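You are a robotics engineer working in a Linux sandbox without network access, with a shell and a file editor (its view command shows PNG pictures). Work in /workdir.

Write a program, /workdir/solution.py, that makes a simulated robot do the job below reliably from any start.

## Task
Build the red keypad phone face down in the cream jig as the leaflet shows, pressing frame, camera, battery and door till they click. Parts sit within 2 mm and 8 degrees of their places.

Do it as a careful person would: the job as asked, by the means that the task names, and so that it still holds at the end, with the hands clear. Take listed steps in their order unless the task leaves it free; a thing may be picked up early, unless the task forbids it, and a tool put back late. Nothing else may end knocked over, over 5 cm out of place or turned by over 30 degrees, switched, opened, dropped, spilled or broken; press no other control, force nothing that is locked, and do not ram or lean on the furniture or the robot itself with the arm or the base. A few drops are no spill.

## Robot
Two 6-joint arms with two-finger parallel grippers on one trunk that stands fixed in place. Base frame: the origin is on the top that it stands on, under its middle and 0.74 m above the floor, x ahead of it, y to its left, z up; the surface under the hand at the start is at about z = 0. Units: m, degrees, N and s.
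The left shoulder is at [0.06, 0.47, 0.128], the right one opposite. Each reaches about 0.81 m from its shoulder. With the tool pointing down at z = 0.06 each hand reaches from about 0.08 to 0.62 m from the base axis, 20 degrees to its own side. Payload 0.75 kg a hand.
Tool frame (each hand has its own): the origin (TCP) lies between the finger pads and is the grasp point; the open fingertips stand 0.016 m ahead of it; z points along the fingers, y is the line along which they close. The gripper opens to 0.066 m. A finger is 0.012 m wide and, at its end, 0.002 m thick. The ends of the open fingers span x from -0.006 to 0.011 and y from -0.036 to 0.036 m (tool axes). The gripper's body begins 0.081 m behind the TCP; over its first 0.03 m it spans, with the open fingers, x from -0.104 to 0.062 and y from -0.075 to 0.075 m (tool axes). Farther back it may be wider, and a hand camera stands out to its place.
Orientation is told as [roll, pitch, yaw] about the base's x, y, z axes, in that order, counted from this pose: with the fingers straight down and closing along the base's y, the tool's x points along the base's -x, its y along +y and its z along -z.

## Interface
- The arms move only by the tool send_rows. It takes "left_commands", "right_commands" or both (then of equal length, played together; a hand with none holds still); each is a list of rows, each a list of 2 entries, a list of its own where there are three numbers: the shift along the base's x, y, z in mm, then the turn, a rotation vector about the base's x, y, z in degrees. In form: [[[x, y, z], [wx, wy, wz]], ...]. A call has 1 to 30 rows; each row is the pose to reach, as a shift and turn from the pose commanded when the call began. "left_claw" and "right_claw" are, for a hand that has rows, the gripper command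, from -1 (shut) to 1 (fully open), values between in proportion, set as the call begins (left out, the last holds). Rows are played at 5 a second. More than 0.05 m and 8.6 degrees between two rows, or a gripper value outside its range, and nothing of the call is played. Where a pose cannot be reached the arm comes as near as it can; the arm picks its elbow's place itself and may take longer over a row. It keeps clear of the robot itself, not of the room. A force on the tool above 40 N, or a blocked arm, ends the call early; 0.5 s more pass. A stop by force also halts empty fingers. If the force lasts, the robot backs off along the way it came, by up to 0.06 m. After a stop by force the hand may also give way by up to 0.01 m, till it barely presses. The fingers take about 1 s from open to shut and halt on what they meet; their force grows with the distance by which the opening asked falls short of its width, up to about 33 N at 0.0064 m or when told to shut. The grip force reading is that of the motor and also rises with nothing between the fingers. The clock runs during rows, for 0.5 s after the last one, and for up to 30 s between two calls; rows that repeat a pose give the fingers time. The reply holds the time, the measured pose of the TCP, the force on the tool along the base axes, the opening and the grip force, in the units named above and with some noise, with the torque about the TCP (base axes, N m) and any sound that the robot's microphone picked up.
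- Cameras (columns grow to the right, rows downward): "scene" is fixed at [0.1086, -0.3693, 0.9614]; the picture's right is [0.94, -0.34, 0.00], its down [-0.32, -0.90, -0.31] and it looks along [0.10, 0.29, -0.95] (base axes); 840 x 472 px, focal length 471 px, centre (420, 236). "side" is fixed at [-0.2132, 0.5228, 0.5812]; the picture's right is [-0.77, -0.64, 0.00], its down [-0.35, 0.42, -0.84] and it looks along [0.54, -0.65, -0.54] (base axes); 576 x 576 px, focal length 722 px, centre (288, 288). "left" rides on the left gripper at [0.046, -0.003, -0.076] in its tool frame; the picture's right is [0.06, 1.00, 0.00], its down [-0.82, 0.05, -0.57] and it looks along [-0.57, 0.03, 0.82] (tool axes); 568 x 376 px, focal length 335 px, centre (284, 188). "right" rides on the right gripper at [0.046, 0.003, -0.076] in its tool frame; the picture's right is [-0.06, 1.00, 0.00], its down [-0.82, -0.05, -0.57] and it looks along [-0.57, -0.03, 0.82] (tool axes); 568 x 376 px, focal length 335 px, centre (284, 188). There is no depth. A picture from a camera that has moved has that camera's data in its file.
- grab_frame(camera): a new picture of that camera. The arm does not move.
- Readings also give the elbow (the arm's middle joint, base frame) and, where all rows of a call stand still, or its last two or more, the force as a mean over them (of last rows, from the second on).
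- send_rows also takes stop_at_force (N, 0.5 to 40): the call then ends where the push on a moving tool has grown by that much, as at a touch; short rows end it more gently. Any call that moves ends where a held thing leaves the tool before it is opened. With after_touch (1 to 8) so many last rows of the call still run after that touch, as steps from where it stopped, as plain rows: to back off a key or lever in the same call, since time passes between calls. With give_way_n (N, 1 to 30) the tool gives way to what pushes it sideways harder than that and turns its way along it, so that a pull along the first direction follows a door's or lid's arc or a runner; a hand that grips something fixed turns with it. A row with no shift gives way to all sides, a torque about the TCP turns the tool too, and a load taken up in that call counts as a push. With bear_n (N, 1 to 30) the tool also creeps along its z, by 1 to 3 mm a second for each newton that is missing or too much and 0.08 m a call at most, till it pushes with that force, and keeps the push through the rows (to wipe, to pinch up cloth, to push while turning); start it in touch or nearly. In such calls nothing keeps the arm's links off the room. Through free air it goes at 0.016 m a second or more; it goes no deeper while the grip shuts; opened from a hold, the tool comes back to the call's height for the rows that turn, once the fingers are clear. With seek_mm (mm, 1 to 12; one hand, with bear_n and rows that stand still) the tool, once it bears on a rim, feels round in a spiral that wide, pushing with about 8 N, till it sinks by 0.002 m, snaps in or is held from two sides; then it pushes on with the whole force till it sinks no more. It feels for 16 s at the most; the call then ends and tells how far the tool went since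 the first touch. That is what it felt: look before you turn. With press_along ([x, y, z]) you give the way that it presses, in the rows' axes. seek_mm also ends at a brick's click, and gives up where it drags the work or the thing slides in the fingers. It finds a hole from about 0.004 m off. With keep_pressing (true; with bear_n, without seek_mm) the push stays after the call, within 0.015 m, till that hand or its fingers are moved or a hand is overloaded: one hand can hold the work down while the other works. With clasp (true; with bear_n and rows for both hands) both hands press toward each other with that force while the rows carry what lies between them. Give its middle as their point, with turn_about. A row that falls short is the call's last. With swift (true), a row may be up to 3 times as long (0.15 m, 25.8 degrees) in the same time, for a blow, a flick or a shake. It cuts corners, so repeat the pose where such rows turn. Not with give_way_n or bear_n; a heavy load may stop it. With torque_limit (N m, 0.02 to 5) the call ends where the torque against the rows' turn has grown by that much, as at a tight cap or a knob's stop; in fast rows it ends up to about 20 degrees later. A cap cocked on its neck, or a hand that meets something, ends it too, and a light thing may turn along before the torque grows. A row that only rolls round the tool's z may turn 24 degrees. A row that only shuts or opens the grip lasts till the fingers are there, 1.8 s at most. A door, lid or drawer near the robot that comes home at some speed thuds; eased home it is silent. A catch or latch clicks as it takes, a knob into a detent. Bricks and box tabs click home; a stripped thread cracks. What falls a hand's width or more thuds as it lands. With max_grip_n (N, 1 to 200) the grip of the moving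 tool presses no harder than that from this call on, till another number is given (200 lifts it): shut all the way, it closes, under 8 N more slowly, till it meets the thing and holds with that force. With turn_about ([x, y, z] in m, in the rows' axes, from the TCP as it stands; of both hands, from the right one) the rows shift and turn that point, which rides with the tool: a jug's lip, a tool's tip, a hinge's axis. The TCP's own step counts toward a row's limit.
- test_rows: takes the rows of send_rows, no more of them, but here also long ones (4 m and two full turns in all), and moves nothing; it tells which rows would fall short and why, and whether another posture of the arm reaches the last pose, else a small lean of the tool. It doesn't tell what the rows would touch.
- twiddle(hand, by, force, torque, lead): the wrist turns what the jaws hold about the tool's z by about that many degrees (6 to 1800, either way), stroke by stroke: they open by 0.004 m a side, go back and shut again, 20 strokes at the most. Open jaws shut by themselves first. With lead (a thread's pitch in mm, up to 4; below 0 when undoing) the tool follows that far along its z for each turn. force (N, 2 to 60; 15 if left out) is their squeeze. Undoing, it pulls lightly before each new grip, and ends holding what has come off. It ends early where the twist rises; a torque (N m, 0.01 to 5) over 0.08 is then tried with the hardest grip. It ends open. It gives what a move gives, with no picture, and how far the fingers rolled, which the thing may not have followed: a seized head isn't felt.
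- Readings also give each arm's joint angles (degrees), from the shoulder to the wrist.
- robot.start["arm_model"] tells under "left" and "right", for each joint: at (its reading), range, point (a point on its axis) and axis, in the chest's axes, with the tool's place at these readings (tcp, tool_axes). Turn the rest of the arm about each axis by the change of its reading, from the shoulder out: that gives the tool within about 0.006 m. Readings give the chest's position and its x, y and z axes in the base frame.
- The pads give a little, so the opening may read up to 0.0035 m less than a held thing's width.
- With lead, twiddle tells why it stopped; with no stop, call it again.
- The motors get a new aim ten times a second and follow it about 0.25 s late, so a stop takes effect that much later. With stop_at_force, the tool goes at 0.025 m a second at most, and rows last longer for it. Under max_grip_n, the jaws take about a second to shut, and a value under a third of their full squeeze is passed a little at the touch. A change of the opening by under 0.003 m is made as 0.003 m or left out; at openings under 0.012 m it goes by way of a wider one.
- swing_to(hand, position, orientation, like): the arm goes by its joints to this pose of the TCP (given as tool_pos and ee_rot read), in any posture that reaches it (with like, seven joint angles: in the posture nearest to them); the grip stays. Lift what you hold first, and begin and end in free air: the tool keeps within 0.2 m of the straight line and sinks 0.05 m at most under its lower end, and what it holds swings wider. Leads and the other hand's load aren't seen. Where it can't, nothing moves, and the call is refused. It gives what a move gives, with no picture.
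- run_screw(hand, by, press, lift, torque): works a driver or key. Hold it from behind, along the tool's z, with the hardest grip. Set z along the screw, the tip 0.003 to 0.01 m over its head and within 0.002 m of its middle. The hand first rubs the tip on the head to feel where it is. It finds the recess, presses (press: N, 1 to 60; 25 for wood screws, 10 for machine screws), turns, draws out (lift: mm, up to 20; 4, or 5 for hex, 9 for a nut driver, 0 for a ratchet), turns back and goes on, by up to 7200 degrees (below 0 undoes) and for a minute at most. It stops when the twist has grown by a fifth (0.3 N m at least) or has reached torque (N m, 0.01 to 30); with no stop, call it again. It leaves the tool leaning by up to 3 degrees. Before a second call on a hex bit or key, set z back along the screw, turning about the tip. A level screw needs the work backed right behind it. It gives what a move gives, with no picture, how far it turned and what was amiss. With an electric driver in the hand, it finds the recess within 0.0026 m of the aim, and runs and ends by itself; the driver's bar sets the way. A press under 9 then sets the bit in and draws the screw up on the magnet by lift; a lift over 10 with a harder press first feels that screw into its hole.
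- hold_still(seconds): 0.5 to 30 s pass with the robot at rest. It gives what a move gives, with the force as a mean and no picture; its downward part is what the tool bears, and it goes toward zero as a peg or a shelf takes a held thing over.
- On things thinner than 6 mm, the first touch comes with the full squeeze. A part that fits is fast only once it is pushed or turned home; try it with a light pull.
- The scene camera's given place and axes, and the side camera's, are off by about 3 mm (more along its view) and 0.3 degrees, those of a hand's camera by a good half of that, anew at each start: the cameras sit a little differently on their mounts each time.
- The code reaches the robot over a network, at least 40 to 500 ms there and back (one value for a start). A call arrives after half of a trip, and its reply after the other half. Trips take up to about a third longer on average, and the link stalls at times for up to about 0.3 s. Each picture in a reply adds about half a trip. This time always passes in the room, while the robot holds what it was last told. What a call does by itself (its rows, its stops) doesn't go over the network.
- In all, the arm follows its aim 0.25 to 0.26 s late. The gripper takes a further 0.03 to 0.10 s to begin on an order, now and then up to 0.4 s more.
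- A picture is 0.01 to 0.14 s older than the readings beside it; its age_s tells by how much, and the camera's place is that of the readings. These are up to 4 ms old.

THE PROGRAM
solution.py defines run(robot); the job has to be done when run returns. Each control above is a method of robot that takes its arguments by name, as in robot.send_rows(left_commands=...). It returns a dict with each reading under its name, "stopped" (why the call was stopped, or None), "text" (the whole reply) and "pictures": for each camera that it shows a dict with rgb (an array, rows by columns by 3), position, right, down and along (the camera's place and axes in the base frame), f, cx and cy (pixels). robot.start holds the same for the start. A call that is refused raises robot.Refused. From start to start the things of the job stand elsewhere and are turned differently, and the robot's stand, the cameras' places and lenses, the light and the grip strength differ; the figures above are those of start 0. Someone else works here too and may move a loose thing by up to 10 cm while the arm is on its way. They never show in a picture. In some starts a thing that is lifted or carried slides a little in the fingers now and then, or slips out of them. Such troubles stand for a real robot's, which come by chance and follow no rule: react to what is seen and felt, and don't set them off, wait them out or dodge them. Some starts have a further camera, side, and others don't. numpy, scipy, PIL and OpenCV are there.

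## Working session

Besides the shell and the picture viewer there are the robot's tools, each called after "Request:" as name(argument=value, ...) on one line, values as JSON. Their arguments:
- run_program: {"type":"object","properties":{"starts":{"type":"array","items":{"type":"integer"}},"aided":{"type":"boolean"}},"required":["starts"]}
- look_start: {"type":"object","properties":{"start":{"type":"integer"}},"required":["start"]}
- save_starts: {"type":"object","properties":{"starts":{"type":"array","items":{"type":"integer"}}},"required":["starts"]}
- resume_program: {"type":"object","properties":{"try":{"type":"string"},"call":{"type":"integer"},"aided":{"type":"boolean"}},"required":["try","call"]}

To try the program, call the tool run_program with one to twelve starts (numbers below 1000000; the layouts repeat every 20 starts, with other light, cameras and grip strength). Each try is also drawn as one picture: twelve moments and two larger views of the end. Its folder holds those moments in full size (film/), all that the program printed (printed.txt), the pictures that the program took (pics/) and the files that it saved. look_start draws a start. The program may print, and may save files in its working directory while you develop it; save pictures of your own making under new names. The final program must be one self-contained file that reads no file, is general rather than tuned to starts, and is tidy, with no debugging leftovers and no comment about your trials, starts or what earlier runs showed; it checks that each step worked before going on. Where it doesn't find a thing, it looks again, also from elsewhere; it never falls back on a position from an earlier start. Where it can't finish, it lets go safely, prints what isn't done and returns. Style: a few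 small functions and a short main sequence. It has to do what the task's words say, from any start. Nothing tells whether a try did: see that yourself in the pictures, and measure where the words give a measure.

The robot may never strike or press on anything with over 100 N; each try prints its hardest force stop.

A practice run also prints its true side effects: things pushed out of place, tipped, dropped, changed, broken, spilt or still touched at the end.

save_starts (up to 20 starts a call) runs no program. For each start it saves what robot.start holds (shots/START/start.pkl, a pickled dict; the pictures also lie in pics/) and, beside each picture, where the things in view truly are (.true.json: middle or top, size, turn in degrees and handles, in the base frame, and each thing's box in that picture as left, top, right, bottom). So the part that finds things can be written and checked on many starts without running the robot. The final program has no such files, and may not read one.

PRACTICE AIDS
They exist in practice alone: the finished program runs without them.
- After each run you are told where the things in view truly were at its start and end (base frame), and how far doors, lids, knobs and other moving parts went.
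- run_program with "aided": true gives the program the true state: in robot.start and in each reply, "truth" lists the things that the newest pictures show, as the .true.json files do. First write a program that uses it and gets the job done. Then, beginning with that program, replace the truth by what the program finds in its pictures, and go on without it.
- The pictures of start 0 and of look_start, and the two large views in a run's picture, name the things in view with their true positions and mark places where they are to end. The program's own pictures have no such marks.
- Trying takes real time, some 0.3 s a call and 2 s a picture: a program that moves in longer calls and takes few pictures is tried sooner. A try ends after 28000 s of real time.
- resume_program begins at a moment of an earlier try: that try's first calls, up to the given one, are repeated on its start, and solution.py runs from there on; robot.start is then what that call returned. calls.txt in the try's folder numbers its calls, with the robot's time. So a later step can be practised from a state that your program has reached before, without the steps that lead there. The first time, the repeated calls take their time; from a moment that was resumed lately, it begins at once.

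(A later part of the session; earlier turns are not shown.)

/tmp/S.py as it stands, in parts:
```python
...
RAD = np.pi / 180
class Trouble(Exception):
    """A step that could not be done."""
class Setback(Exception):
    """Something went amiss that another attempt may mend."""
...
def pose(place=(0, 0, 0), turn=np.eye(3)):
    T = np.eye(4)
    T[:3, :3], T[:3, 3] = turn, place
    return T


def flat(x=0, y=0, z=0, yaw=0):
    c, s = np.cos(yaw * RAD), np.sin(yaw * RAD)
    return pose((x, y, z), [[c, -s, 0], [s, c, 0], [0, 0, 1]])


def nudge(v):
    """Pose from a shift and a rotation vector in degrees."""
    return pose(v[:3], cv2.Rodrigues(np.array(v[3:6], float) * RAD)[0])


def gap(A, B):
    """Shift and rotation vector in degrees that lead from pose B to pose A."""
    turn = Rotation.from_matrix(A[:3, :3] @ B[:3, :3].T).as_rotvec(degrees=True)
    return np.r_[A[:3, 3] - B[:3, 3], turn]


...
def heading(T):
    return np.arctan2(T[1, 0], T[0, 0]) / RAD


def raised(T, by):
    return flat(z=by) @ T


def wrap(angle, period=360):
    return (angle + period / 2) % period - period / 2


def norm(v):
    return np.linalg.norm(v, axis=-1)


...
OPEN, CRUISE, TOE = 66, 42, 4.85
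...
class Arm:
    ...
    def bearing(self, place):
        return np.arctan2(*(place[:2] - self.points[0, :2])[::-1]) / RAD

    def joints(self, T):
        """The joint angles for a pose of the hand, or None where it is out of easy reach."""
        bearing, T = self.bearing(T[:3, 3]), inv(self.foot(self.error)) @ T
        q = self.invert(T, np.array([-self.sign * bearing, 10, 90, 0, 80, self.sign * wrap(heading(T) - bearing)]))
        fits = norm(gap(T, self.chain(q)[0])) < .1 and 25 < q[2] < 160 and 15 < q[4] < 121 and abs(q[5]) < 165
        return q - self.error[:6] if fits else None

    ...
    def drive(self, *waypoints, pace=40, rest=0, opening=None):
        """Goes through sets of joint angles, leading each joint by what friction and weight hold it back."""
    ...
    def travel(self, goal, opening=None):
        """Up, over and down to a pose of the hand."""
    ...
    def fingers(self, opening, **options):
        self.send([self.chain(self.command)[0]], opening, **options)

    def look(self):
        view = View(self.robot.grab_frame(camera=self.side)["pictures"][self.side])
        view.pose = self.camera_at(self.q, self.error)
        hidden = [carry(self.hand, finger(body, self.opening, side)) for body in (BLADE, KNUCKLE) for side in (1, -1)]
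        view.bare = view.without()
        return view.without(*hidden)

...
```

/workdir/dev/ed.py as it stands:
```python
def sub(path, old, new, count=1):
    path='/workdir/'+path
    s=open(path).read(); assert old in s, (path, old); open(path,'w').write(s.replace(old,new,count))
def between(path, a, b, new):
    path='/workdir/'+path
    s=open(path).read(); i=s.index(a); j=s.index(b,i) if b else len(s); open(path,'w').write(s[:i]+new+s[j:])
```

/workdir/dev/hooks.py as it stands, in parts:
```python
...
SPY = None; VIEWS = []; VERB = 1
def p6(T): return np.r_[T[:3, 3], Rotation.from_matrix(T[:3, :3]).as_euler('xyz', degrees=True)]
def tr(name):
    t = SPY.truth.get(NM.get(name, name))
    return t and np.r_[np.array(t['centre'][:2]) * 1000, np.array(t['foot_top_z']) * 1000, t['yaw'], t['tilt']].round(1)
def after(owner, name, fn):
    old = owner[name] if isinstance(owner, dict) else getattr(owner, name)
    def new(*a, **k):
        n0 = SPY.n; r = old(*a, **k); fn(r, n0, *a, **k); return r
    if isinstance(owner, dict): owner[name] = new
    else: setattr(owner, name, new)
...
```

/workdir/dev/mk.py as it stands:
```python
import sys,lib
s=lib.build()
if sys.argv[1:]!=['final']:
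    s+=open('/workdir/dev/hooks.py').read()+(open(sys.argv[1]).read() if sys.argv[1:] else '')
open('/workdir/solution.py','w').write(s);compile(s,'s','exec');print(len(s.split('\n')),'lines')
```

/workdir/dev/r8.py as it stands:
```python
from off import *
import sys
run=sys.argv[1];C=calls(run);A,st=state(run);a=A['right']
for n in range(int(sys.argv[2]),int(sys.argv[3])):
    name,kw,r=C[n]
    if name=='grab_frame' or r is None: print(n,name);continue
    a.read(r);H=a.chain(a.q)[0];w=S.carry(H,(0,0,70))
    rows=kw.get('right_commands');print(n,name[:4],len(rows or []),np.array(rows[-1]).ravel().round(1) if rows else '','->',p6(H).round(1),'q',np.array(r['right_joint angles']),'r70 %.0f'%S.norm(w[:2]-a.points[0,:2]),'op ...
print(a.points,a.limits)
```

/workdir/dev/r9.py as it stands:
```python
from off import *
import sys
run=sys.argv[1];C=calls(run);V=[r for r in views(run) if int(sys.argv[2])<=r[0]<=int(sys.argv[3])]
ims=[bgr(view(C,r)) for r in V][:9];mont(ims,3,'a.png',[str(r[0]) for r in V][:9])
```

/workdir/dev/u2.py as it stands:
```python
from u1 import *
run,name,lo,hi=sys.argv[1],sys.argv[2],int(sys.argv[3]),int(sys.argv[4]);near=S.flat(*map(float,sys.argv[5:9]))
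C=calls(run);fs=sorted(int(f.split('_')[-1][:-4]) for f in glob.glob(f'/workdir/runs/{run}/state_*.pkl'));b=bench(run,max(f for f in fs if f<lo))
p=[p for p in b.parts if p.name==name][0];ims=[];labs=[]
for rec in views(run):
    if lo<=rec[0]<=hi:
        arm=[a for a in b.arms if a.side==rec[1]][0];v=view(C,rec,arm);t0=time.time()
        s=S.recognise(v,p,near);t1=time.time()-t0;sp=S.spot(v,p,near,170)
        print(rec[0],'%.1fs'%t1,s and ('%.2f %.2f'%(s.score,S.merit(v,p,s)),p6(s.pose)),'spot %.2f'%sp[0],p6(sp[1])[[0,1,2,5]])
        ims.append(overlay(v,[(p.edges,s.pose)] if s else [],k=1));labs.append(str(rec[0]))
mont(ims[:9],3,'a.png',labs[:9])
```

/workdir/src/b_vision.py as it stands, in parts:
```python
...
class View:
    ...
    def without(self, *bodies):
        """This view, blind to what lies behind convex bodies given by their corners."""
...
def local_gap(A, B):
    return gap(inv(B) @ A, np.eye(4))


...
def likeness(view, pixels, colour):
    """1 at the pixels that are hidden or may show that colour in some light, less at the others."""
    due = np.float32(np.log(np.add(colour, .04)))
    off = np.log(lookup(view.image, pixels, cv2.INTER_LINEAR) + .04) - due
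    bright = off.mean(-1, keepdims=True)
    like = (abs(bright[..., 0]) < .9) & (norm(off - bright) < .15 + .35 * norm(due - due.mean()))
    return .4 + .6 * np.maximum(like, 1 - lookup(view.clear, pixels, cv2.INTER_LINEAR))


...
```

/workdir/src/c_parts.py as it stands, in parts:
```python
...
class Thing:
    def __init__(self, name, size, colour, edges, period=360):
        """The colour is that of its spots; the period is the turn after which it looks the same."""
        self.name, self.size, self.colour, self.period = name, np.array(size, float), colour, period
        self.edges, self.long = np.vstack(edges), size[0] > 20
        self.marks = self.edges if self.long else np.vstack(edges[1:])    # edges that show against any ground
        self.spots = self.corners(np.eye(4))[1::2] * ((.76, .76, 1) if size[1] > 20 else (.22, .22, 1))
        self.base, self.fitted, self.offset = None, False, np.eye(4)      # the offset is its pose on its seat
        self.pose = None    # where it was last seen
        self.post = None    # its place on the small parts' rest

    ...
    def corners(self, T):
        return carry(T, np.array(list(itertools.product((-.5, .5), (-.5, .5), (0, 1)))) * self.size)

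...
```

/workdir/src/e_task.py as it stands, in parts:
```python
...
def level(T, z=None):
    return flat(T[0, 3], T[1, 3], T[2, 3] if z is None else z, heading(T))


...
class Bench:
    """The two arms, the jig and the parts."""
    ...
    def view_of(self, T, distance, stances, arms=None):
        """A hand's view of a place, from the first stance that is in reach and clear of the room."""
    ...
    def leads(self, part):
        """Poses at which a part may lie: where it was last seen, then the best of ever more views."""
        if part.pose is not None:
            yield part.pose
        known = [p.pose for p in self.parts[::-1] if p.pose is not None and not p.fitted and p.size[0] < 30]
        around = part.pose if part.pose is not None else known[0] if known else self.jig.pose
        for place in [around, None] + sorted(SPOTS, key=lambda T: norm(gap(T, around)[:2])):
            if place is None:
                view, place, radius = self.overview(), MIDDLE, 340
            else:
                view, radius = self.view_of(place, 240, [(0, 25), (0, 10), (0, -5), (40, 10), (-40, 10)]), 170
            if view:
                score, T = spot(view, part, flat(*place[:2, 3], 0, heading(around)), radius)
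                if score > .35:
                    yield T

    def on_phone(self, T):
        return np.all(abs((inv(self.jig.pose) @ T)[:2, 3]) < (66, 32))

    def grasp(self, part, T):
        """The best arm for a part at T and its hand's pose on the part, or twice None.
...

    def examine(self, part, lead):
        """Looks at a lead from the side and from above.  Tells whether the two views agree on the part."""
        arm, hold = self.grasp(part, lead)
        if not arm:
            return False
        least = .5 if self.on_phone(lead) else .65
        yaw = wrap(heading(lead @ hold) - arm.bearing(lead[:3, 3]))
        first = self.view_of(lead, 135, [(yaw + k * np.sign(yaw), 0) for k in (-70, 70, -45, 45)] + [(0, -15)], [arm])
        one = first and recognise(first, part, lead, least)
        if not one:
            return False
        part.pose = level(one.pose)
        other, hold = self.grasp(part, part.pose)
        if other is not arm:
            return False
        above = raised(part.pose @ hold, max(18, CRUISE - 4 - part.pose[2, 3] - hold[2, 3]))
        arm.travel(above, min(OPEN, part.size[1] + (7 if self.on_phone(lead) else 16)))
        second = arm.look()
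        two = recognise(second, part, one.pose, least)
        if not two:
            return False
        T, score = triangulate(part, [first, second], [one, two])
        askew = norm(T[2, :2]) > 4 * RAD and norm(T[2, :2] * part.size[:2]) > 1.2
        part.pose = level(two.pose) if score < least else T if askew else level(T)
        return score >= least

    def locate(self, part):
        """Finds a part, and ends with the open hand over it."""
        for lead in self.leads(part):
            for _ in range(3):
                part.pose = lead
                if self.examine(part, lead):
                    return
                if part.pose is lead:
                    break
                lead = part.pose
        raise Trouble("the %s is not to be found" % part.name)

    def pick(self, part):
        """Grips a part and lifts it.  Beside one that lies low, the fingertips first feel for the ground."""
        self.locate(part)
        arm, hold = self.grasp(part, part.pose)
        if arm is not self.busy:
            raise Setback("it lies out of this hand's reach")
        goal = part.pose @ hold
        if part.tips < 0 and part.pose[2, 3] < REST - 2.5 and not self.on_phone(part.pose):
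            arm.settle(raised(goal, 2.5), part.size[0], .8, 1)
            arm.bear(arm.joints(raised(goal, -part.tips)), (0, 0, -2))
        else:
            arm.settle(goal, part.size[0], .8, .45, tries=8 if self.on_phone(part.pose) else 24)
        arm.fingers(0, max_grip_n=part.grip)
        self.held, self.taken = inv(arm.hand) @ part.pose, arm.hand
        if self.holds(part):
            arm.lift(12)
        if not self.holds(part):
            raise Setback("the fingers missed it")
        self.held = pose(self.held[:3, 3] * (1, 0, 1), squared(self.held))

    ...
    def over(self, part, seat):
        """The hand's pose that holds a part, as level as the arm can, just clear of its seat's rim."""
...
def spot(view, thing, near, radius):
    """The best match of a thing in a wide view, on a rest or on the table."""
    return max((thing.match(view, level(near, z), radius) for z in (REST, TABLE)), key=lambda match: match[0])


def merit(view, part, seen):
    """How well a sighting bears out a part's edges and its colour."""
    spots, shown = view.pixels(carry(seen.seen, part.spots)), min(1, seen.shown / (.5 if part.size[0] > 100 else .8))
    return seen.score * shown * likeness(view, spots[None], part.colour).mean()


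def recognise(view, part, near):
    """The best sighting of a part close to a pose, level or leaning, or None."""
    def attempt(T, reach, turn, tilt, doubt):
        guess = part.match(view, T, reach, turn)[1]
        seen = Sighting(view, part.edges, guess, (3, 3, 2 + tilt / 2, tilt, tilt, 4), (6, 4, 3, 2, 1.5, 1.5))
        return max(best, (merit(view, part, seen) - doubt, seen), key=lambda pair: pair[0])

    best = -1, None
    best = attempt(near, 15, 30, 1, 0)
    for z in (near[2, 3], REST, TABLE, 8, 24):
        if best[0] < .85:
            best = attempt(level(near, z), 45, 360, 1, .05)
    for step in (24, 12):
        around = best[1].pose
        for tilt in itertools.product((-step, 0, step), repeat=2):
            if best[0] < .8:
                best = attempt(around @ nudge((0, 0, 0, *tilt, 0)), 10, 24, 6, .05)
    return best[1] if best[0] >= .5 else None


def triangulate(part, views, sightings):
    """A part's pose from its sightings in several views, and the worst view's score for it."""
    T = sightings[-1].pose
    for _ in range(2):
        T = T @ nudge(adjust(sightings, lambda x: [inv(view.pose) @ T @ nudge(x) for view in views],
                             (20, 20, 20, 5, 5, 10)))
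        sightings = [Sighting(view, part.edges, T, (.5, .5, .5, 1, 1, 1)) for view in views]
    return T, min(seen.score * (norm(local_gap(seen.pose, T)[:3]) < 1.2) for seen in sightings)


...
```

View /workdir/dev/a.png

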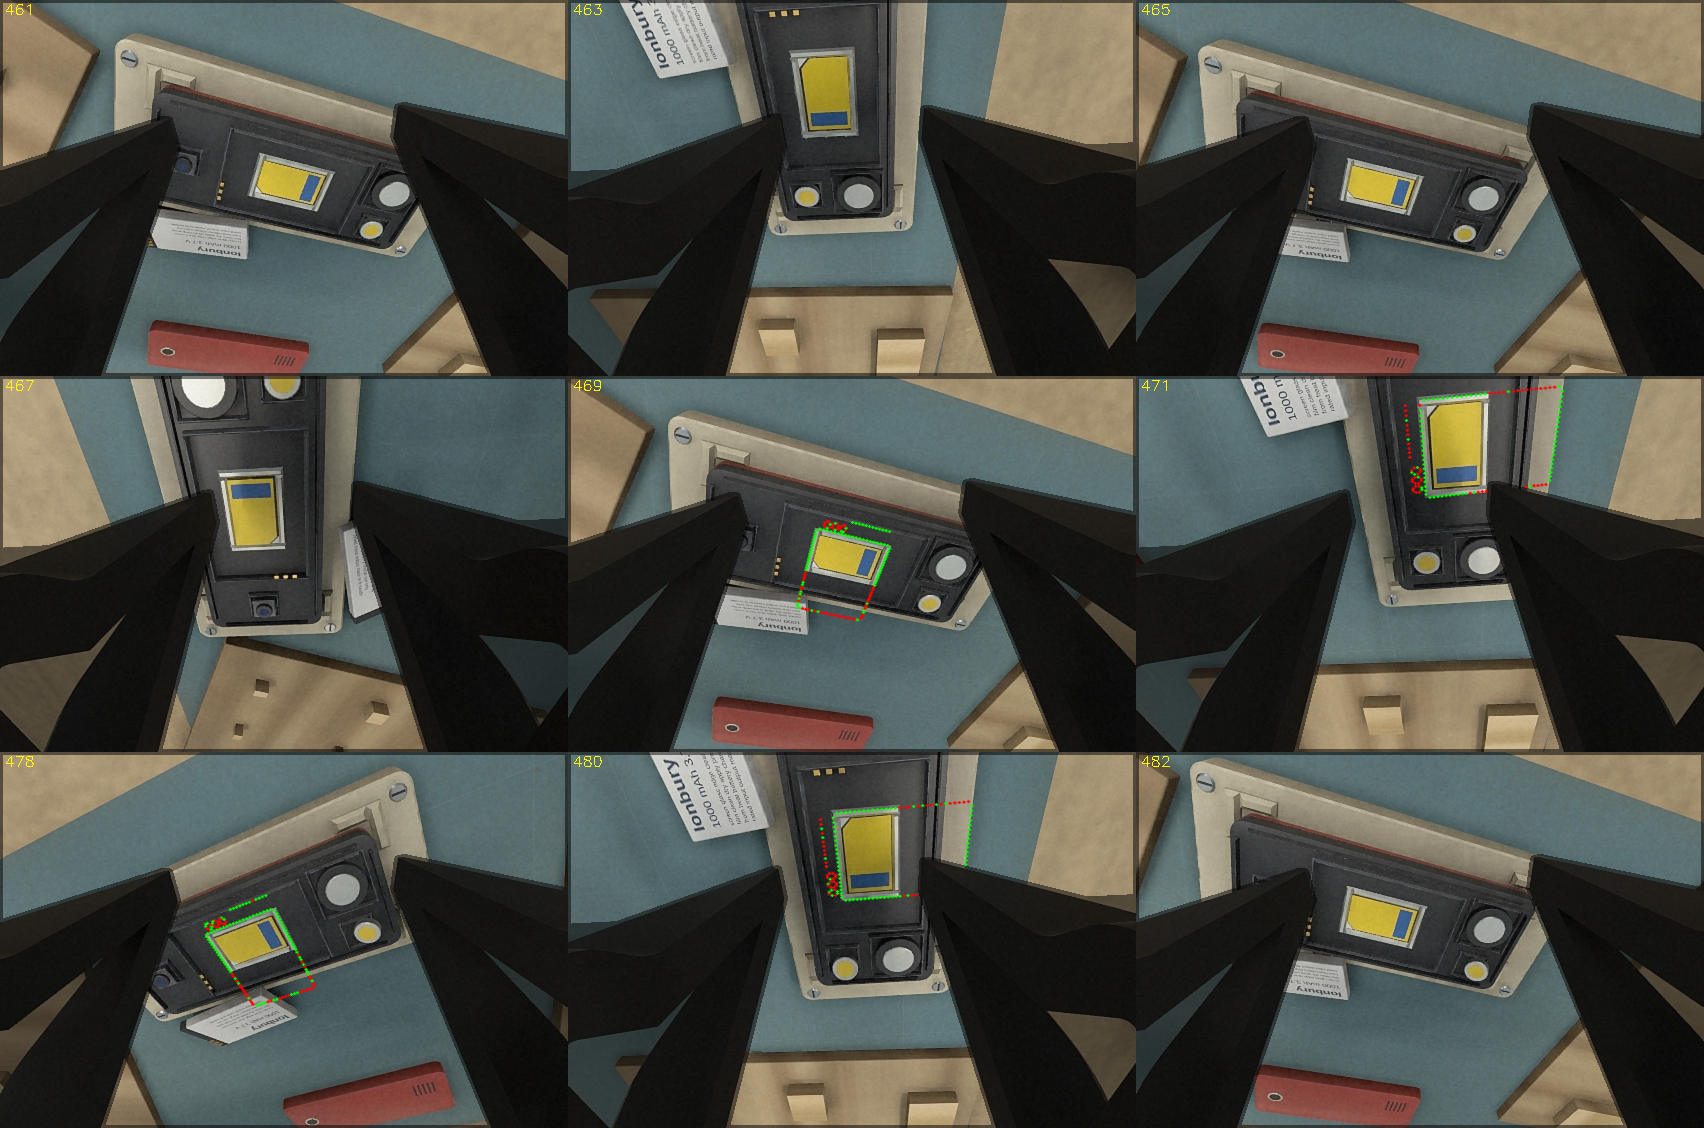

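```bash
cd /workdir/dev; cat > /tmp/e5.py <<'EOF'
from ed import *
F='src/e_task.py';B='src/b_vision.py';P='src/c_parts.py'
sub(P,"        self.spots = self.corners(np.eye(4))[1::2] * ((.76, .76, 1) if size[1] > 20 else (.22, .22, 1))\n",
"""        grid = itertools.product((-1, -.4, .4, 1), (-1, 1) if size[0] > 100 else (-1, 0, 1), [1])
        self.spots = np.array(list(grid)) * self.size * ((.38, .38, 1) if size[1] > 20 else (.11, .11, 1))
""")
sub(B,"return .4 + .6 * np.maximum(like,","return .2 + .8 * np.maximum(like,")
between(F,"    for step in (24, 12):","def triangulate",'''    for step, reach, turn in ((24, 25, 360), (12, 10, 24)):
        around = level(near) if turn == 360 else best[1].pose
        for tilt in itertools.product((-step, 0, step), repeat=2):
            if best[0] < .8:
                best = attempt(around @ nudge((0, 0, 0, *tilt, 0)), reach, turn, 6, .05)
    return best[1] if best[0] >= .5 else None


''')
EOF
PYTHONPATH=. python /tmp/e5.py; python u2.py 039_start12 battery 457 502 240 -110 16 -95 | sed 's/array//g'
```

```text
461 4.5s ('0.65 0.65', ([ 257.03, -116.64,    7.1 ,    2.48,   35.09,   10.18])) spot 0.32 [ 264.72 -125.91    0.    -81.67]
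463 4.7s None spot 0.27 [ 252.57 -123.47   16.     93.57]
465 4.7s ('0.71 0.69', ([ 257.15, -115.05,    6.59,    6.62,   23.02,    9.04])) spot 0.25 [231.86 -30.26   0.     0.24]
467 4.5s None spot 0.28 [ 222.37 -138.69   16.      2.14]
469 4.7s ('0.71 0.71', ([ 261.69, -116.64,    2.49,    0.83,   34.58,    7.67])) spot 0.30 [ 264.78 -125.22    0.    -81.67]
471 4.6s None spot 0.28 [200.13 -86.58   0.     0.24]
478 4.6s ('0.59 0.59', ([ 260.67, -114.08,    4.97,    4.07,   34.6 ,  -40.38])) spot 0.26 [ 265.64 -123.24    0.     91.67]
480 4.5s ('0.69 0.57', ([ 265.78, -117.44,   -4.32,   11.1 ,   -1.08,   98.54])) spot 0.27 [ 253.93 -123.59   16.     93.57]
482 4.7s ('0.67 0.59', ([ 260.78, -116.88,    6.53,    2.24,   22.67,    9.3 ])) spot 0.23 [ 198.03 -142.06   16.      0.24]
484 4.6s None spot 0.24 [221.07 -27.94   0.   179.29]
486 4.6s ('0.73 0.63', ([ 251.21, -117.86,   13.53,   -3.67,   36.24,    4.14])) spot 0.24 [230.49 -30.14   0.     0.24]
488 4.8s None spot 0.29 [ 221.69 -138.63   16.      0.24]
490 4.6s ('1.00 1.00', ([ 261.47, -125.61,    7.39,  -18.62,    3.06,  -80.45])) spot 0.41 [ 263.13 -125.72    0.    -80.  ]
492 4.9s ('0.82 0.67', ([ 259.91, -117.09,    7.81,   -1.07,  -26.33, -172.14])) spot 0.25 [231.12 -30.88   0.     0.24]
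494 4.8s None spot 0.26 [221.07 -27.94   0.   179.29]
496 4.7s ('0.91 0.62', ([ 257.83, -116.99,   10.08,   -1.05,  -27.04, -172.13])) spot 0.24 [ 200.01 -142.92   16.      0.24]
498 4.9s None spot 0.28 [ 221.69 -138.63   16.      2.14]
500 4.9s ('0.69 0.69', ([ 261.21, -117.06,    2.63,    0.8 ,   35.92,    7.8 ])) spot 0.27 [ 264.72 -125.91    0.    -81.67]
502 5.3s None spot 0.26 [200.87 -85.96   0.     0.24]
```

View /workdir/dev/a.png

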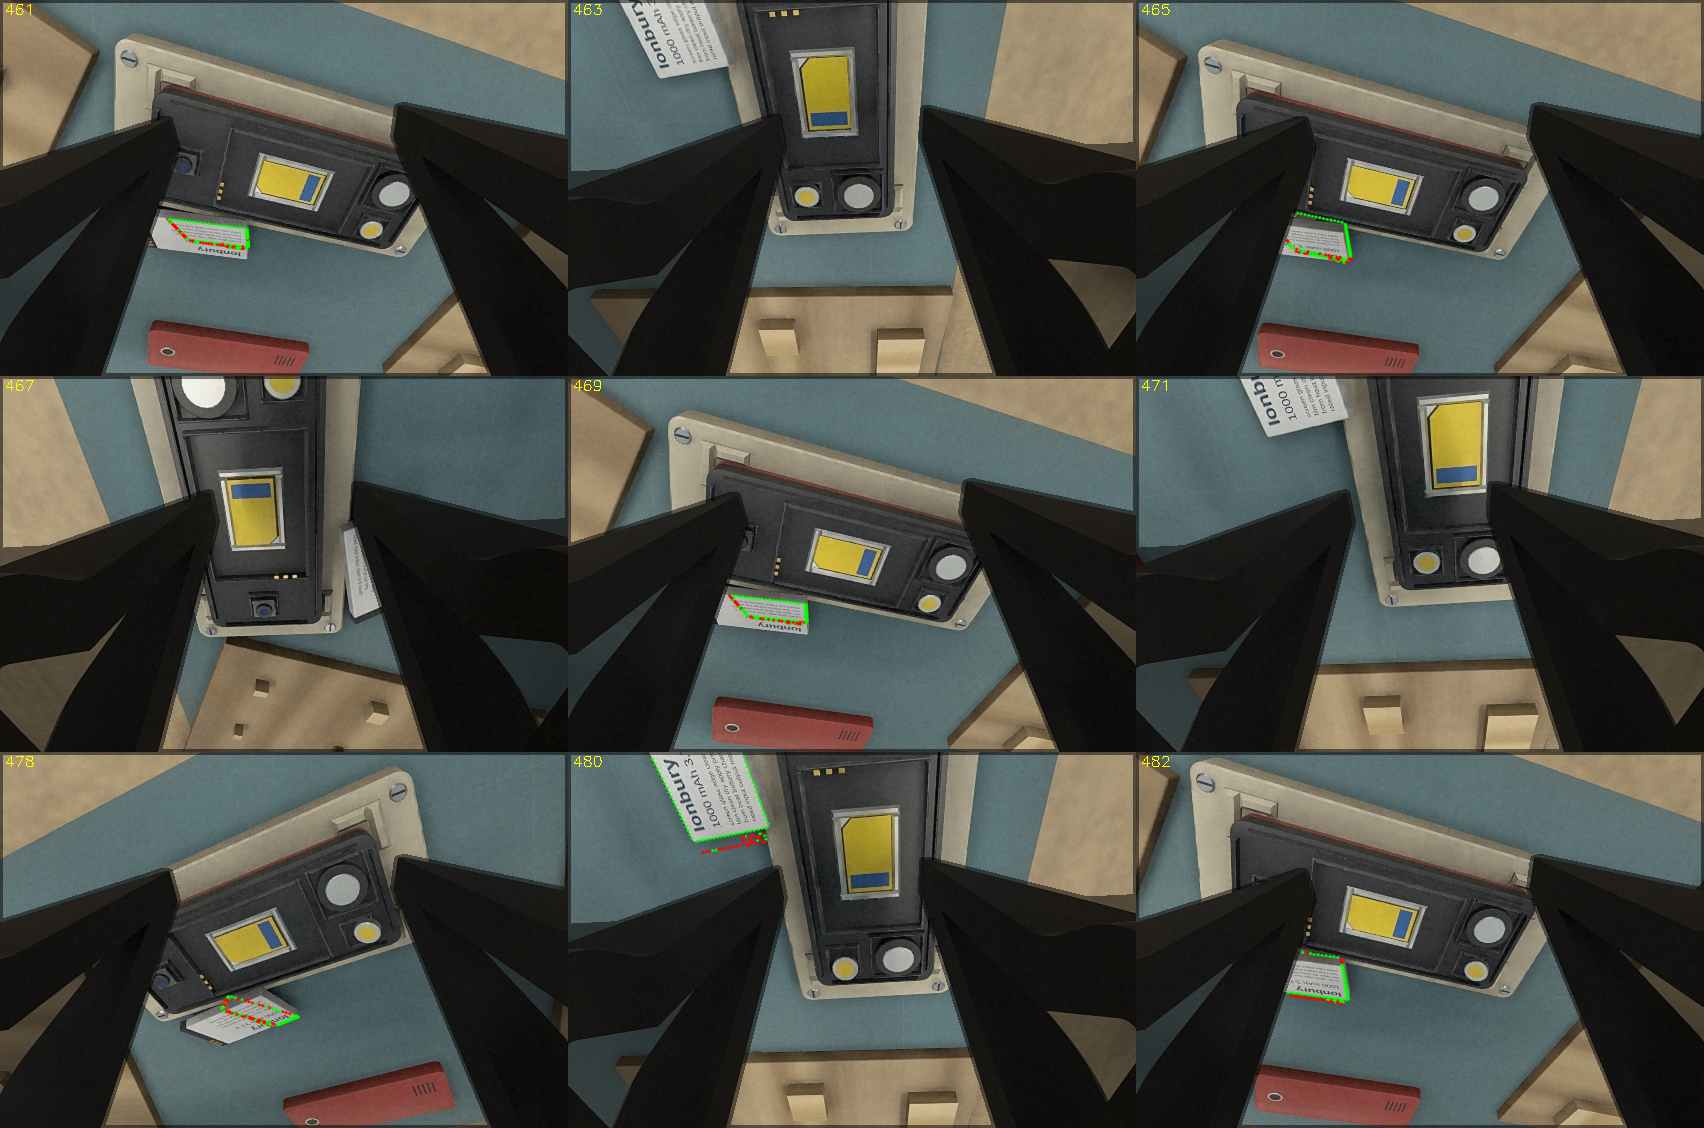

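```bash
cd /workdir/dev; cat > /tmp/e6.py <<'EOF'
from ed import *
F='src/e_task.py';B='src/b_vision.py';P='src/c_parts.py'
sub(F,"""            if view:
                score, T = spot(view, part, flat(*place[:2, 3], 0, heading(around)), radius)
                if score > .35:
                    yield T
""","""            for least in (.25, .3) if view else ():
                score, T = spot(view, part, flat(*place[:2, 3], 0, heading(around)), radius)
                if score > least:
                    yield T
                view = view.without(part.corners(T))
""")
between(F,"    def examine(self, part, lead):","    def pick(self, part):",'''    def examine(self, part, lead):
        """Looks at a lead from the side and from above.  Tells whether the two views agree on the part."""
        arm, hold = self.grasp(part, lead)
        if not arm:
            return False
        yaw = wrap(heading(lead @ hold) - arm.bearing(lead[:3, 3]))
        stances = [(yaw + k * np.sign(yaw), 0) for k in (-70, 70, -45, 45)] + [(0, -15), (0, 20, 30), (0, 20, -30)]
        first = self.view_of(lead, 135, stances[part.looks % 7:] + stances[:part.looks % 7], [arm])
        part.looks += 1
        one = first and recognise(first, part, lead)
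        if not one:
            return False
        part.pose = level(one.pose)
        other, hold = self.grasp(part, part.pose)
        if other is not arm:
            return False
        above = raised(part.pose @ hold, max(18, CRUISE - 4 - part.pose[2, 3] - hold[2, 3]))
        arm.travel(above, min(OPEN, part.size[1] + (7 if self.on_phone(lead) else 16)))
        second = arm.look()
        two = recognise(second, part, one.pose)
        if not two:
            return False
        T, score = triangulate(part, [first, second], [one, two])
        sure = score >= (.68 if part.long else .5 if self.on_phone(T) else .6)
        askew = norm(T[2, :2]) > 4 * RAD and norm(T[2, :2] * part.size[:2]) > 1.2
        part.pose = level(two.pose) if not sure else T if askew else level(T)
        return sure

    def locate(self, part):
        """Finds a part, and ends with the open hand over it."""
        for lead in self.leads(part):
            for _ in range(3):
                part.pose = lead
                if self.examine(part, lead):
                    return
                if part.pose is lead:
                    break
                lead = part.pose
        raise Trouble("the %s is not to be found" % part.name)

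''')
sub(F,"""    return T, min(seen.score * (norm(local_gap(seen.pose, T)[:3]) < 1.2) for seen in sightings)""",
"""    return T, min(merit(view, part, seen) * (norm(local_gap(seen.pose, T)[:3]) < 1.2)
                  for view, seen in zip(views, sightings))""")
sub(F,"""        arm.fingers(0, max_grip_n=part.grip)
""","""        if local_gap(arm.hand, part.pose)[2] > part.size[2] + .5:
            raise Setback("something is in the fingers' way")
        arm.fingers(0, max_grip_n=part.grip)
""")
sub(P,"        self.post = None    #","        self.looks = 0      # how often it was looked for\n        self.post = None    #")
EOF
PYTHONPATH=. python /tmp/e6.py
cat > y1.py <<'EOF'
# deliberate drops during the carry
VERB=1
RNG=np.random.default_rng(); DROPPED=set(); SHARE=.75
_place=Bench.place
def place(s,p):
    if p.name in DROPPED or RNG.uniform()>SHARE: DROPPED.add(p.name); return _place(s,p)
    DROPPED.add(p.name); arm=s.busy
    goal=raised(s.over(p, arm.jig @ p.base.built @ p.seat), 10)
    a,b=[arm.joints(raised(T,max(0,CRUISE-T[2,3]))) for T in (arm.hand,goal)]
    f=RNG.uniform(.05,1); L=norm(gap(arm.hand,goal)[:2])
    arm.drive(a,a+f*(b-a)); H=arm.hand
    arm.fingers(min(OPEN,arm.opening+5))
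    arm.drive(a+min(1,f+RNG.uniform(10,40)/L)*(b-a)); arm.look()
    print('DROP #%d'%SPY.n,p.name,'f %.2f'%f,p6(H@s.held)[[0,1,2,5]],'true',tr(p.name))
    raise Setback('dropped on purpose')
Bench.place=place
_fit=Bench.fit
def fit(s,p):
    try: _fit(s,p)
    except Trouble as t:
        print('TROUBLE',t)
        if not p.long or p.name in('display','keymat','SIM card','battery'): p.fitted=True; p.offset=np.eye(4); s.held=None
        else: raise
Bench.fit=fit
after(Bench,'examine',lambda r,n0,s,p,lead: r or print('   examine failed #%d'%SPY.n,p6(lead)[[0,1,2,5]],'true',tr(p.name)))
EOF
python mk.py y1.py
```

```text
1221 lines
```

Request:
run_program(starts=[3,8], aided=true)

```text
start 3: the program ran to its end; ended at 404 s after 188 calls; force stops 0; side effects: none; picture: runs/040_start3/film.png
truly, at the start (base frame, m): front housing middle [0.122, 0.035, 0.02], turned -68.0 degrees; rubber keymat middle [0.18, 0.098, 0.018], turned -68.0 degrees; display module middle [0.209, 0.028, 0.018], turned -68.0 degrees; earpiece middle [0.159, -0.267, 0.018], turned -97.0 degrees; microphone middle [0.154, -0.317, 0.018], turned -97.0 degrees; keypad circuit board middle [0.269, 0.094, 0.017], turned -68.0 degrees; loudspeaker middle [0.233, -0.276, 0.018], turned -97.0 degrees; vibration motor middle [0.227, -0.33, 0.018], turned -97.0 degrees; sim card middle [0.221, -0.38, 0.016], turned -97.0 degrees; middle frame middle [0.103, -0.123, 0.005], turned 133.0 degrees; camera module middle [0.148, -0.366, 0.019], turned -97.0 degrees; keypad battery middle [0.305, -0.334, 0.019], turned -97.0 degrees; battery door middle [0.436, -0.049, 0.004], turned -118.0 degrees; top cap middle [0.455, 0.51, 0.013], turned -90.0 degrees; bottom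 cap middle [0.365, 0.51, 0.005], turned -90.0 degrees; charging board middle [0.396, 0.36, 0.021], turned -90.0 degrees
truly, at the end (base frame, m): front housing middle [0.138, 0.044, 0.019], turned -96.0 degrees; rubber keymat middle [0.181, 0.098, 0.018], turned -67.0 degrees; display module middle [0.209, 0.028, 0.018], turned -68.0 degrees; earpiece middle [0.159, -0.267, 0.018], turned -97.0 degrees; microphone middle [0.154, -0.317, 0.018], turned -97.0 degrees; keypad circuit board middle [0.269, 0.094, 0.017], turned -68.0 degrees; loudspeaker middle [0.233, -0.276, 0.018], turned -97.0 degrees; vibration motor middle [0.227, -0.33, 0.018], turned -97.0 degrees; sim card middle [0.221, -0.38, 0.016], turned -97.0 degrees; middle frame middle [0.103, -0.123, 0.005], turned 133.0 degrees; camera module middle [0.148, -0.366, 0.019], turned -97.0 degrees; keypad battery middle [0.305, -0.334, 0.019], turned -97.0 degrees; battery door middle [0.436, -0.049, 0.004], turned -118.0 degrees; spring plate middle [0.24, 0.36, 0.018], turned -90.0 degrees; copper contact plate middle [0.318, 0.36, 0.021], turned -90.0 degrees; small parts rest middle [0.235, -0.326, 0.008], turned -97.0 degrees

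start 8: the program ran to its end; ended at 1983 s after 861 calls; force stops 0; side effects: none; picture: runs/040_start8/film.png
truly, at the start (base frame, m): front housing middle [0.233, 0.127, 0.02], turned -91.0 degrees; rubber keymat middle [0.312, 0.163, 0.018], turned -91.0 degrees; display module middle [0.31, 0.087, 0.018], turned -91.0 degrees; earpiece middle [0.162, -0.256, 0.018], turned -100.0 degrees; keypad circuit board middle [0.391, 0.124, 0.017], turned -91.0 degrees; loudspeaker middle [0.235, -0.268, 0.018], turned -100.0 degrees; vibration motor middle [0.226, -0.322, 0.018], turned -100.0 degrees; sim card middle [0.217, -0.372, 0.016], turned -100.0 degrees; middle frame middle [0.348, -0.065, 0.005], turned 99.0 degrees; camera module middle [0.145, -0.354, 0.019], turned -100.0 degrees; keypad battery middle [0.303, -0.33, 0.019], turned -100.0 degrees; battery door middle [0.091, -0.108, 0.004], turned -65.0 degrees; housing parts rest middle [0.313, 0.126, 0.008], turned -91.0 degrees; keypad phone leaflet middle [0.559, 0.013, 0.133], turned -91.0 degrees; small parts rest middle [0.234, -0.319, 0.008], turned -100.0 degrees; torch module middle [0.29, 0.265, 0.014], turned -90.0 degrees
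truly, at the end (base frame, m): front housing middle [0.26, -0.09, 0.016], turned -90.0 degrees; rubber keymat middle [0.316, 0.098, 0.018], turned -92.0 degrees; display module middle [0.26, -0.112, 0.015], turned -90.0 degrees; earpiece middle [0.26, -0.139, 0.015], turned -90.0 degrees; keypad circuit board middle [0.297, -0.039, 0.012], turned -88.0 degrees; loudspeaker middle [0.239, -0.268, 0.018], turned -100.0 degrees; vibration motor middle [0.229, -0.322, 0.018], turned -100.0 degrees; sim card middle [0.22, -0.371, 0.016], turned -100.0 degrees; middle frame middle [0.34, -0.05, 0.005], turned 92.0 degrees; camera module middle [0.148, -0.353, 0.019], turned -101.0 degrees; keypad battery middle [0.307, -0.331, 0.019], turned -100.0 degrees; battery door middle [0.091, -0.108, 0.004], turned -65.0 degrees; spring plate middle [0.24, 0.36, 0.018], turned -90.0 degrees; copper contact plate middle [0.318, 0.36, 0.021], turned -90.0 degrees; small parts rest middle [0.238, -0.319, 0.008], turned -100.0 degrees; circuit parts rest middle [0.318, 0.325, 0.008], turned -90.0 degrees
```

```bash
cd /workdir/dev; cat > lg2.sh <<'EOF'
#!/bin/bash
# lg2.sh RUN from nlines : short log
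grep -v -E "rec #|   aim|settle True|^cal|heard" /workdir/runs/$1/printed.txt | sed 's/  */ /g; s/ *$//; s/\[ /[/g; s/\. / /g' | cut -c1-${W:-150} | grep -A${3:-60} -m1 "${2:-survey}"
EOF
chmod +x lg2.sh; ./lg2.sh 040_start3 survey 45; echo; ./lg2.sh 040_start8 survey 400 | grep -v -E "^ tri|examine failed|^ inspect|^ press" | head -120
```

```text
(no output)
```

```bash
cd /workdir/dev; sed -i 's/${2:-survey}/${2:-.}/' lg2.sh; ./lg2.sh 040_start3 . 45; echo; ./lg2.sh 040_start8 . 400 | grep -v -E "^ tri|examine failed|^ inspect|^ press" | head -100
```

```text
 tri 0.04 [124.67 36.34 18.02 -5.35 7.4 -82.18]
 examine failed #48 [126.59 33.73 0 -69.84] true [138 44 8 31 -96 9.]
 tri 0.96 [138.08 45.61 15.73 -8.32 -4.23 -96.28]
 located #54 front housing left [138.08 45.61 15.73 -96.28] true [138 44 8 31 -96 9.]
Setback with the front housing: it lies out of this hand's reach
 examine failed #60 [138.08 45.61 15.73 -96.28] true [138 44 8 31 -96 9.]
 tri 0.96 [138.19 45.73 15.76 -8.28 -4.24 -96.29]
 located #66 front housing left [138.19 45.73 15.76 -96.29] true [138 44 8 31 -96 9.]
Setback with the front housing: it lies out of this hand's reach
 examine failed #72 [138.19 45.73 15.76 -96.29] true [138 44 8 31 -96 9.]
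 tri 0.96 [138.03 45.64 15.86 -8.2 -4.27 -96.28]
 located #78 front housing left [138.03 45.64 15.86 -96.28] true [138 44 8 31 -96 9.]
Setback with the front housing: it lies out of this hand's reach
 examine failed #84 [138.03 45.64 15.86 -96.28] true [138 44 8 31 -96 9.]
 tri 0.96 [138.03 45.57 15.76 -8.24 -4.24 -96.3 ]
 located #90 front housing left [138.03 45.57 15.76 -96.3 ] true [138 44 8 31 -96 9.]
Setback with the front housing: it lies out of this hand's reach
 examine failed #96 [138.03 45.57 15.76 -96.3 ] true [138 44 8 31 -96 9.]
 tri 0.96 [138.07 45.48 15.95 -8.24 -4.29 -96.29]
 located #102 front housing left [138.07 45.48 15.95 -96.29] true [138 44 8 31 -96 9.]
Setback with the front housing: it lies out of this hand's reach
 examine failed #108 [138.07 45.48 15.95 -96.29] true [138 44 8 31 -96 9.]
 tri 0.95 [138.15 45.54 15.69 -8.25 -4.26 -96.31]
 located #114 front housing left [138.15 45.54 15.69 -96.31] true [138 44 8 31 -96 9.]
Setback with the front housing: it lies out of this hand's reach
 examine failed #120 [138.15 45.54 15.69 -96.31] true [138 44 8 31 -96 9.]
 tri 0.96 [138.08 45.4 15.87 -8.22 -4.27 -96.29]
 located #126 front housing left [138.08 45.4 15.87 -96.29] true [138 44 8 31 -96 9.]
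Setback with the front housing: it lies out of this hand's reach
 examine failed #132 [138.08 45.4 15.87 -96.29] true [138 44 8 31 -96 9.]
 tri 0.95 [138.28 45.48 15.86 -8.24 -4.28 -96.28]
 located #138 front housing left [138.28 45.48 15.86 -96.28] true [138 44 8 31 -96 9.]
Setback with the front housing: it lies out of this hand's reach
 examine failed #144 [138.28 45.48 15.86 -96.28] true [138 44 8 31 -96 9.]
 tri 0.96 [138.13 45.4 15.71 -8.16 -4.28 -96.28]
 located #150 front housing left [138.13 45.4 15.71 -96.28] true [138 44 8 31 -96 9.]
Setback with the front housing: it lies out of this hand's reach
 examine failed #156 [138.13 45.4 15.71 -96.28] true [138 44 8 31 -96 9.]
 tri 0.95 [138.25 45.64 15.87 -8.24 -4.23 -96.27]
 located #162 front housing left [138.25 45.64 15.87 -96.27] true [138 44 8 31 -96 9.]
Setback with the front housing: it lies out of this hand's reach
 examine failed #168 [138.25 45.64 15.87 -96.27] true [138 44 8 31 -96 9.]
 tri 0.97 [137.98 45.57 15.73 -8.26 -4.27 -96.28]
 located #174 front housing left [137.98 45.57 15.73 -96.28] true [138 44 8 31 -96 9.]
Setback with the front housing: it lies out of this hand's reach
 examine failed #180 [137.98 45.57 15.73 -96.28] true [138 44 8 31 -96 9.]

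 located #48 front housing right [227.37 128.15 16.26 -90.68] true [233 127 16 23 -91 0.]
 picked #53 width 47.3 force 12.9 hold [-0.07 0 -1.82 0 -15.04 180 ]
DROP #57 front housing f 0.83 [260.33 -44.35 47.56 -89.52] true [265 -46 12 25 -90 3.]
Setback with the front housing: dropped on purpose
 located #64 front housing right [260.09 -44.21 14.82 -89.35] true [265 -46 12 25 -90 3.]
 picked #67 width 47.3 force 12.2 hold [-0.64 0 -1.43 0 -0.34 180 ]
FIT #94 t164 front housing
 located #98 display right [305.11 89.03 16.45 -90.64] true [310 87 16 19 -91 0.]
 picked #103 width 33.5 force 8.9 hold [1.96 -0 4.54 0 -11.61 180 ]
 settle False 12 calls [0.14 -0.62 0.15 -0.14 0.17 0.12]
 drag [0.19 1.06] 7 [-0.03 2.76 -1.39]
FIT #168 t272 display
 located #174 keymat left [315.75 158.16 16.08 -92.05] true [312 163 16 19 -91 0.]
 picked #181 width 35.4 force 8.1 hold [-0.83 -0 0 0 8.94 0 ]
DROP #185 keymat f 0.25 [317.76 93.86 47.03 -92.74] true [316 98 16 19 -92 0.]
Setback with the keymat: dropped on purpose
 located #214 keymat left [318.63 93.06 16.2 -92.71] true [316 98 16 19 -92 0.]
Setback with the keymat: it lies out of this hand's reach
 located #251 keymat left [318.24 93.12 16.39 -92.76] true [316 98 16 19 -92 0.]
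Setback with the keymat: it lies out of this hand's reach
 located #312 keymat left [318.57 93.03 16.42 -92.73] true [316 98 16 19 -92 0.]
Setback with the keymat: it lies out of this hand's reach
TROUBLE the keymat is not to be found
 located #467 microphone right [150.62 -304.31 16.26 -99.98] true [154 -305 16 19 -100 0.]
 picked #471 width 7.0 force 22.9 hold [0.09 -0 0.39 0 0.1 180 ]
DROP #475 microphone f 0.15 [169.37 -266.08 55.16 -98.19] true [173 -266 8 11 -99 0.]
Setback with the microphone: dropped on purpose
 located #486 microphone right [169.61 -265.41 8.75 -98.11] true [173 -266 8 11 -99 0.]
 picked #492 width 7.0 force 25.9 hold [0.43 -0 -0 0 -0.1 180 ]
FIT #513 t1205 microphone
 located #517 earpiece right [164.33 -252.86 15.95 -99.57] true [168 -254 16 19 -100 0.]
 picked #522 width 11.3 force 12.5 hold [-0.45 0 0.4 0 0.14 180 ]
DROP #526 earpiece f 0.26 [187.22 -222.68 47.08 -97.21] true [192 -222 0 3 -89 0.]
Setback with the earpiece: dropped on purpose
 located #537 earpiece right [188.25 -220.59 -0.2 -88.02] true [192 -222 0 3 -89 0.]
 picked #541 width 11.3 force 8.5 hold [-0.42 -0 -0.67 0 -0.14 180 ]
FIT #559 t1275 earpiece
 located #565 circuit board left [394.63 118.68 16.11 -91.89] true [391 124 16 19 -91 0.]
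 picked #578 width 42.1 force 9.0 hold [-0.04 0 -0.79 0 14.86 0 ]
DROP #582 circuit board f 0.75 [306.29 -52.34 42.76 -91.87] true [305 -47 7 19 -88 11.]
Setback with the circuit board: dropped on purpose
 located #595 circuit board right [299.82 -45.44 12.3 -87.43] true [305 -47 7 19 -88 11.]
Setback with the circuit board: the fingers missed it
 located #611 circuit board right [298.28 -44.15 12.41 -89.92] true [303 -46 7 19 -90 12.]
Setback with the circuit board: the fingers missed it
 located #623 circuit board right [295.62 -44.74 12.03 -86.82] true [301 -46 4 22 -87 15.]
Setback with the circuit board: the fingers missed it
 located #647 circuit board right [292.89 -43.01 12.9 -86.08] true [298 -45 5 23 -87 22.]
 settle False 24 calls [2.04 -0.37 3.2 -0.54 -0.37 -0.04]
Setback with the circuit board: something is in the fingers' way
 located #678 circuit board right [292.27 -36.37 11.61 -86.8 ] true [298 -38 0 25 -87 27.]
 settle False 24 calls [0.66 0.1 8.06 -0.65 -0.58 0.13]
Setback with the circuit board: something is in the fingers' way
 located #730 circuit board right [292.23 -36.74 11.28 -87 ] true [298 -38 0 25 -87 28.]
 settle False 24 calls [0.36 0.68 8.07 -0.59 -0.61 0.25]
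Setback with the circuit board: something is in the fingers' way
 located #765 circuit board right [292.26 -36.95 11.44 -87.63] true [298 -39 0 24 -88 28.]
 settle False 24 calls [-0.16 0.69 8.11 -0.42 -0.46 0.13]
Setback with the circuit board: something is in the fingers' way
TROUBLE the circuit board is not to be found
Stopped: the circuit board is not to be found Not fitted: circuit board, middle frame, camera, vibration motor, loudspeaker, SIM card, battery, batter
```

```bash
cd /workdir/dev; ./lg2.sh 040_start8 "DROP #582" 14; python r8.py 040_start8 594 602 | cut -c1-220; python r9.py 040_start8 583 650
```

```text
DROP #582 circuit board f 0.75 [306.29 -52.34 42.76 -91.87] true [305 -47 7 19 -88 11.]
Setback with the circuit board: dropped on purpose
 tri 0.67 [299.87 -45.5 12.21 -10.66 0.58 -87.49]
 examine failed #591 [290.77 -66.29 16 -91.96] true [305 -47 7 19 -88 11.]
 tri 0.83 [299.82 -45.44 12.3 -11.18 0.27 -87.43]
 located #595 circuit board right [299.82 -45.44 12.3 -87.43] true [305 -47 7 19 -88 11.]
Setback with the circuit board: the fingers missed it
 tri 0.66 [298.24 -44.21 12.53 -11.63 0.27 -89.89]
 examine failed #607 [299.82 -45.44 11.48 -87.43] true [303 -46 7 19 -90 12.]
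 tri 0.82 [298.28 -44.15 12.41 -11.49 0.28 -89.92]
 located #611 circuit board right [298.28 -44.15 12.41 -89.92] true [303 -46 7 19 -90 12.]
Setback with the circuit board: the fingers missed it
 tri 0.87 [295.62 -44.74 12.03 -14.61 1.9 -86.82]
 located #623 circuit board right [295.62 -44.74 12.03 -86.82] true [301 -46 4 22 -87 15.]
Setback with the circuit board: the fingers missed it
594 send 10 [ 27.5  19.7 -18.6  -2.3  -0.4  44.5] -> [304.7 -46.2  33.5  -0.4  -0.2  90.8] q [ 60.3  31.8   0.   78.1  -0.2  69.7 -30.5] r70 489 op 60 
595 grab_frame
596 send 8 [  1.9   4.1 -14.6   0.8  10.3   0.4] -> [305.5 -45.7  12.2  10.5  -0.4  91. ] q [ 56.3  38.    0.   72.2   9.1  75.7 -37.5] r70 497 op 60 
597 send 4 [-0.1 -0.2 -0.2  0.   0.   0. ] -> [303.2 -44.   12.1  10.5  -0.4  90.8] q [ 56.6  38.    0.   72.2   9.1  75.7 -37. ] r70 497 op 60 
598 send 4 [0.3 0.2 0.5 0.  0.  0. ] -> [303.4 -44.6  12.2  10.5  -0.3  90.8] q [ 56.6  38.    0.   72.2   9.1  75.7 -37. ] r70 496 op 60 
599 send 6 [ -1.   -4.3 -14.8  -1.5   0.5   0.1] -> [304.3 -43.9  10.5  10.3  -0.7  91.2] q [ 56.5  38.    0.   72.4   9.1  75.1 -37.6] r70 497 op 60 
600 send 1 [0. 0. 0. 0. 0. 0.] -> [300.4 -44.2   9.8  10.8  -0.4  91.4] q [ 56.8  38.1   0.   72.6   9.4  75.4 -37.6] r70 495 op 49 
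601 send 1 [0. 0. 0. 0. 0. 0.] -> [298.9 -43.7  10.8  11.1  -0.4  91.5] q [ 56.9  38.    0.   72.5   9.6  75.7 -37.6] r70 495 op 54 
[[  59.9 -470.    80. ]
 [  59.9 -470.   128. ]
 [  73.3 -469.1  433.6]
 [ 272.2 -455.   449.4]
 [ 371.6 -447.9  457.2]
 [ 369.8 -448.2  352.5]] [[-175. -104.    2. -175. -105. -175.]
 [ 175.   70.  178.  175.  126.  175.]]
```

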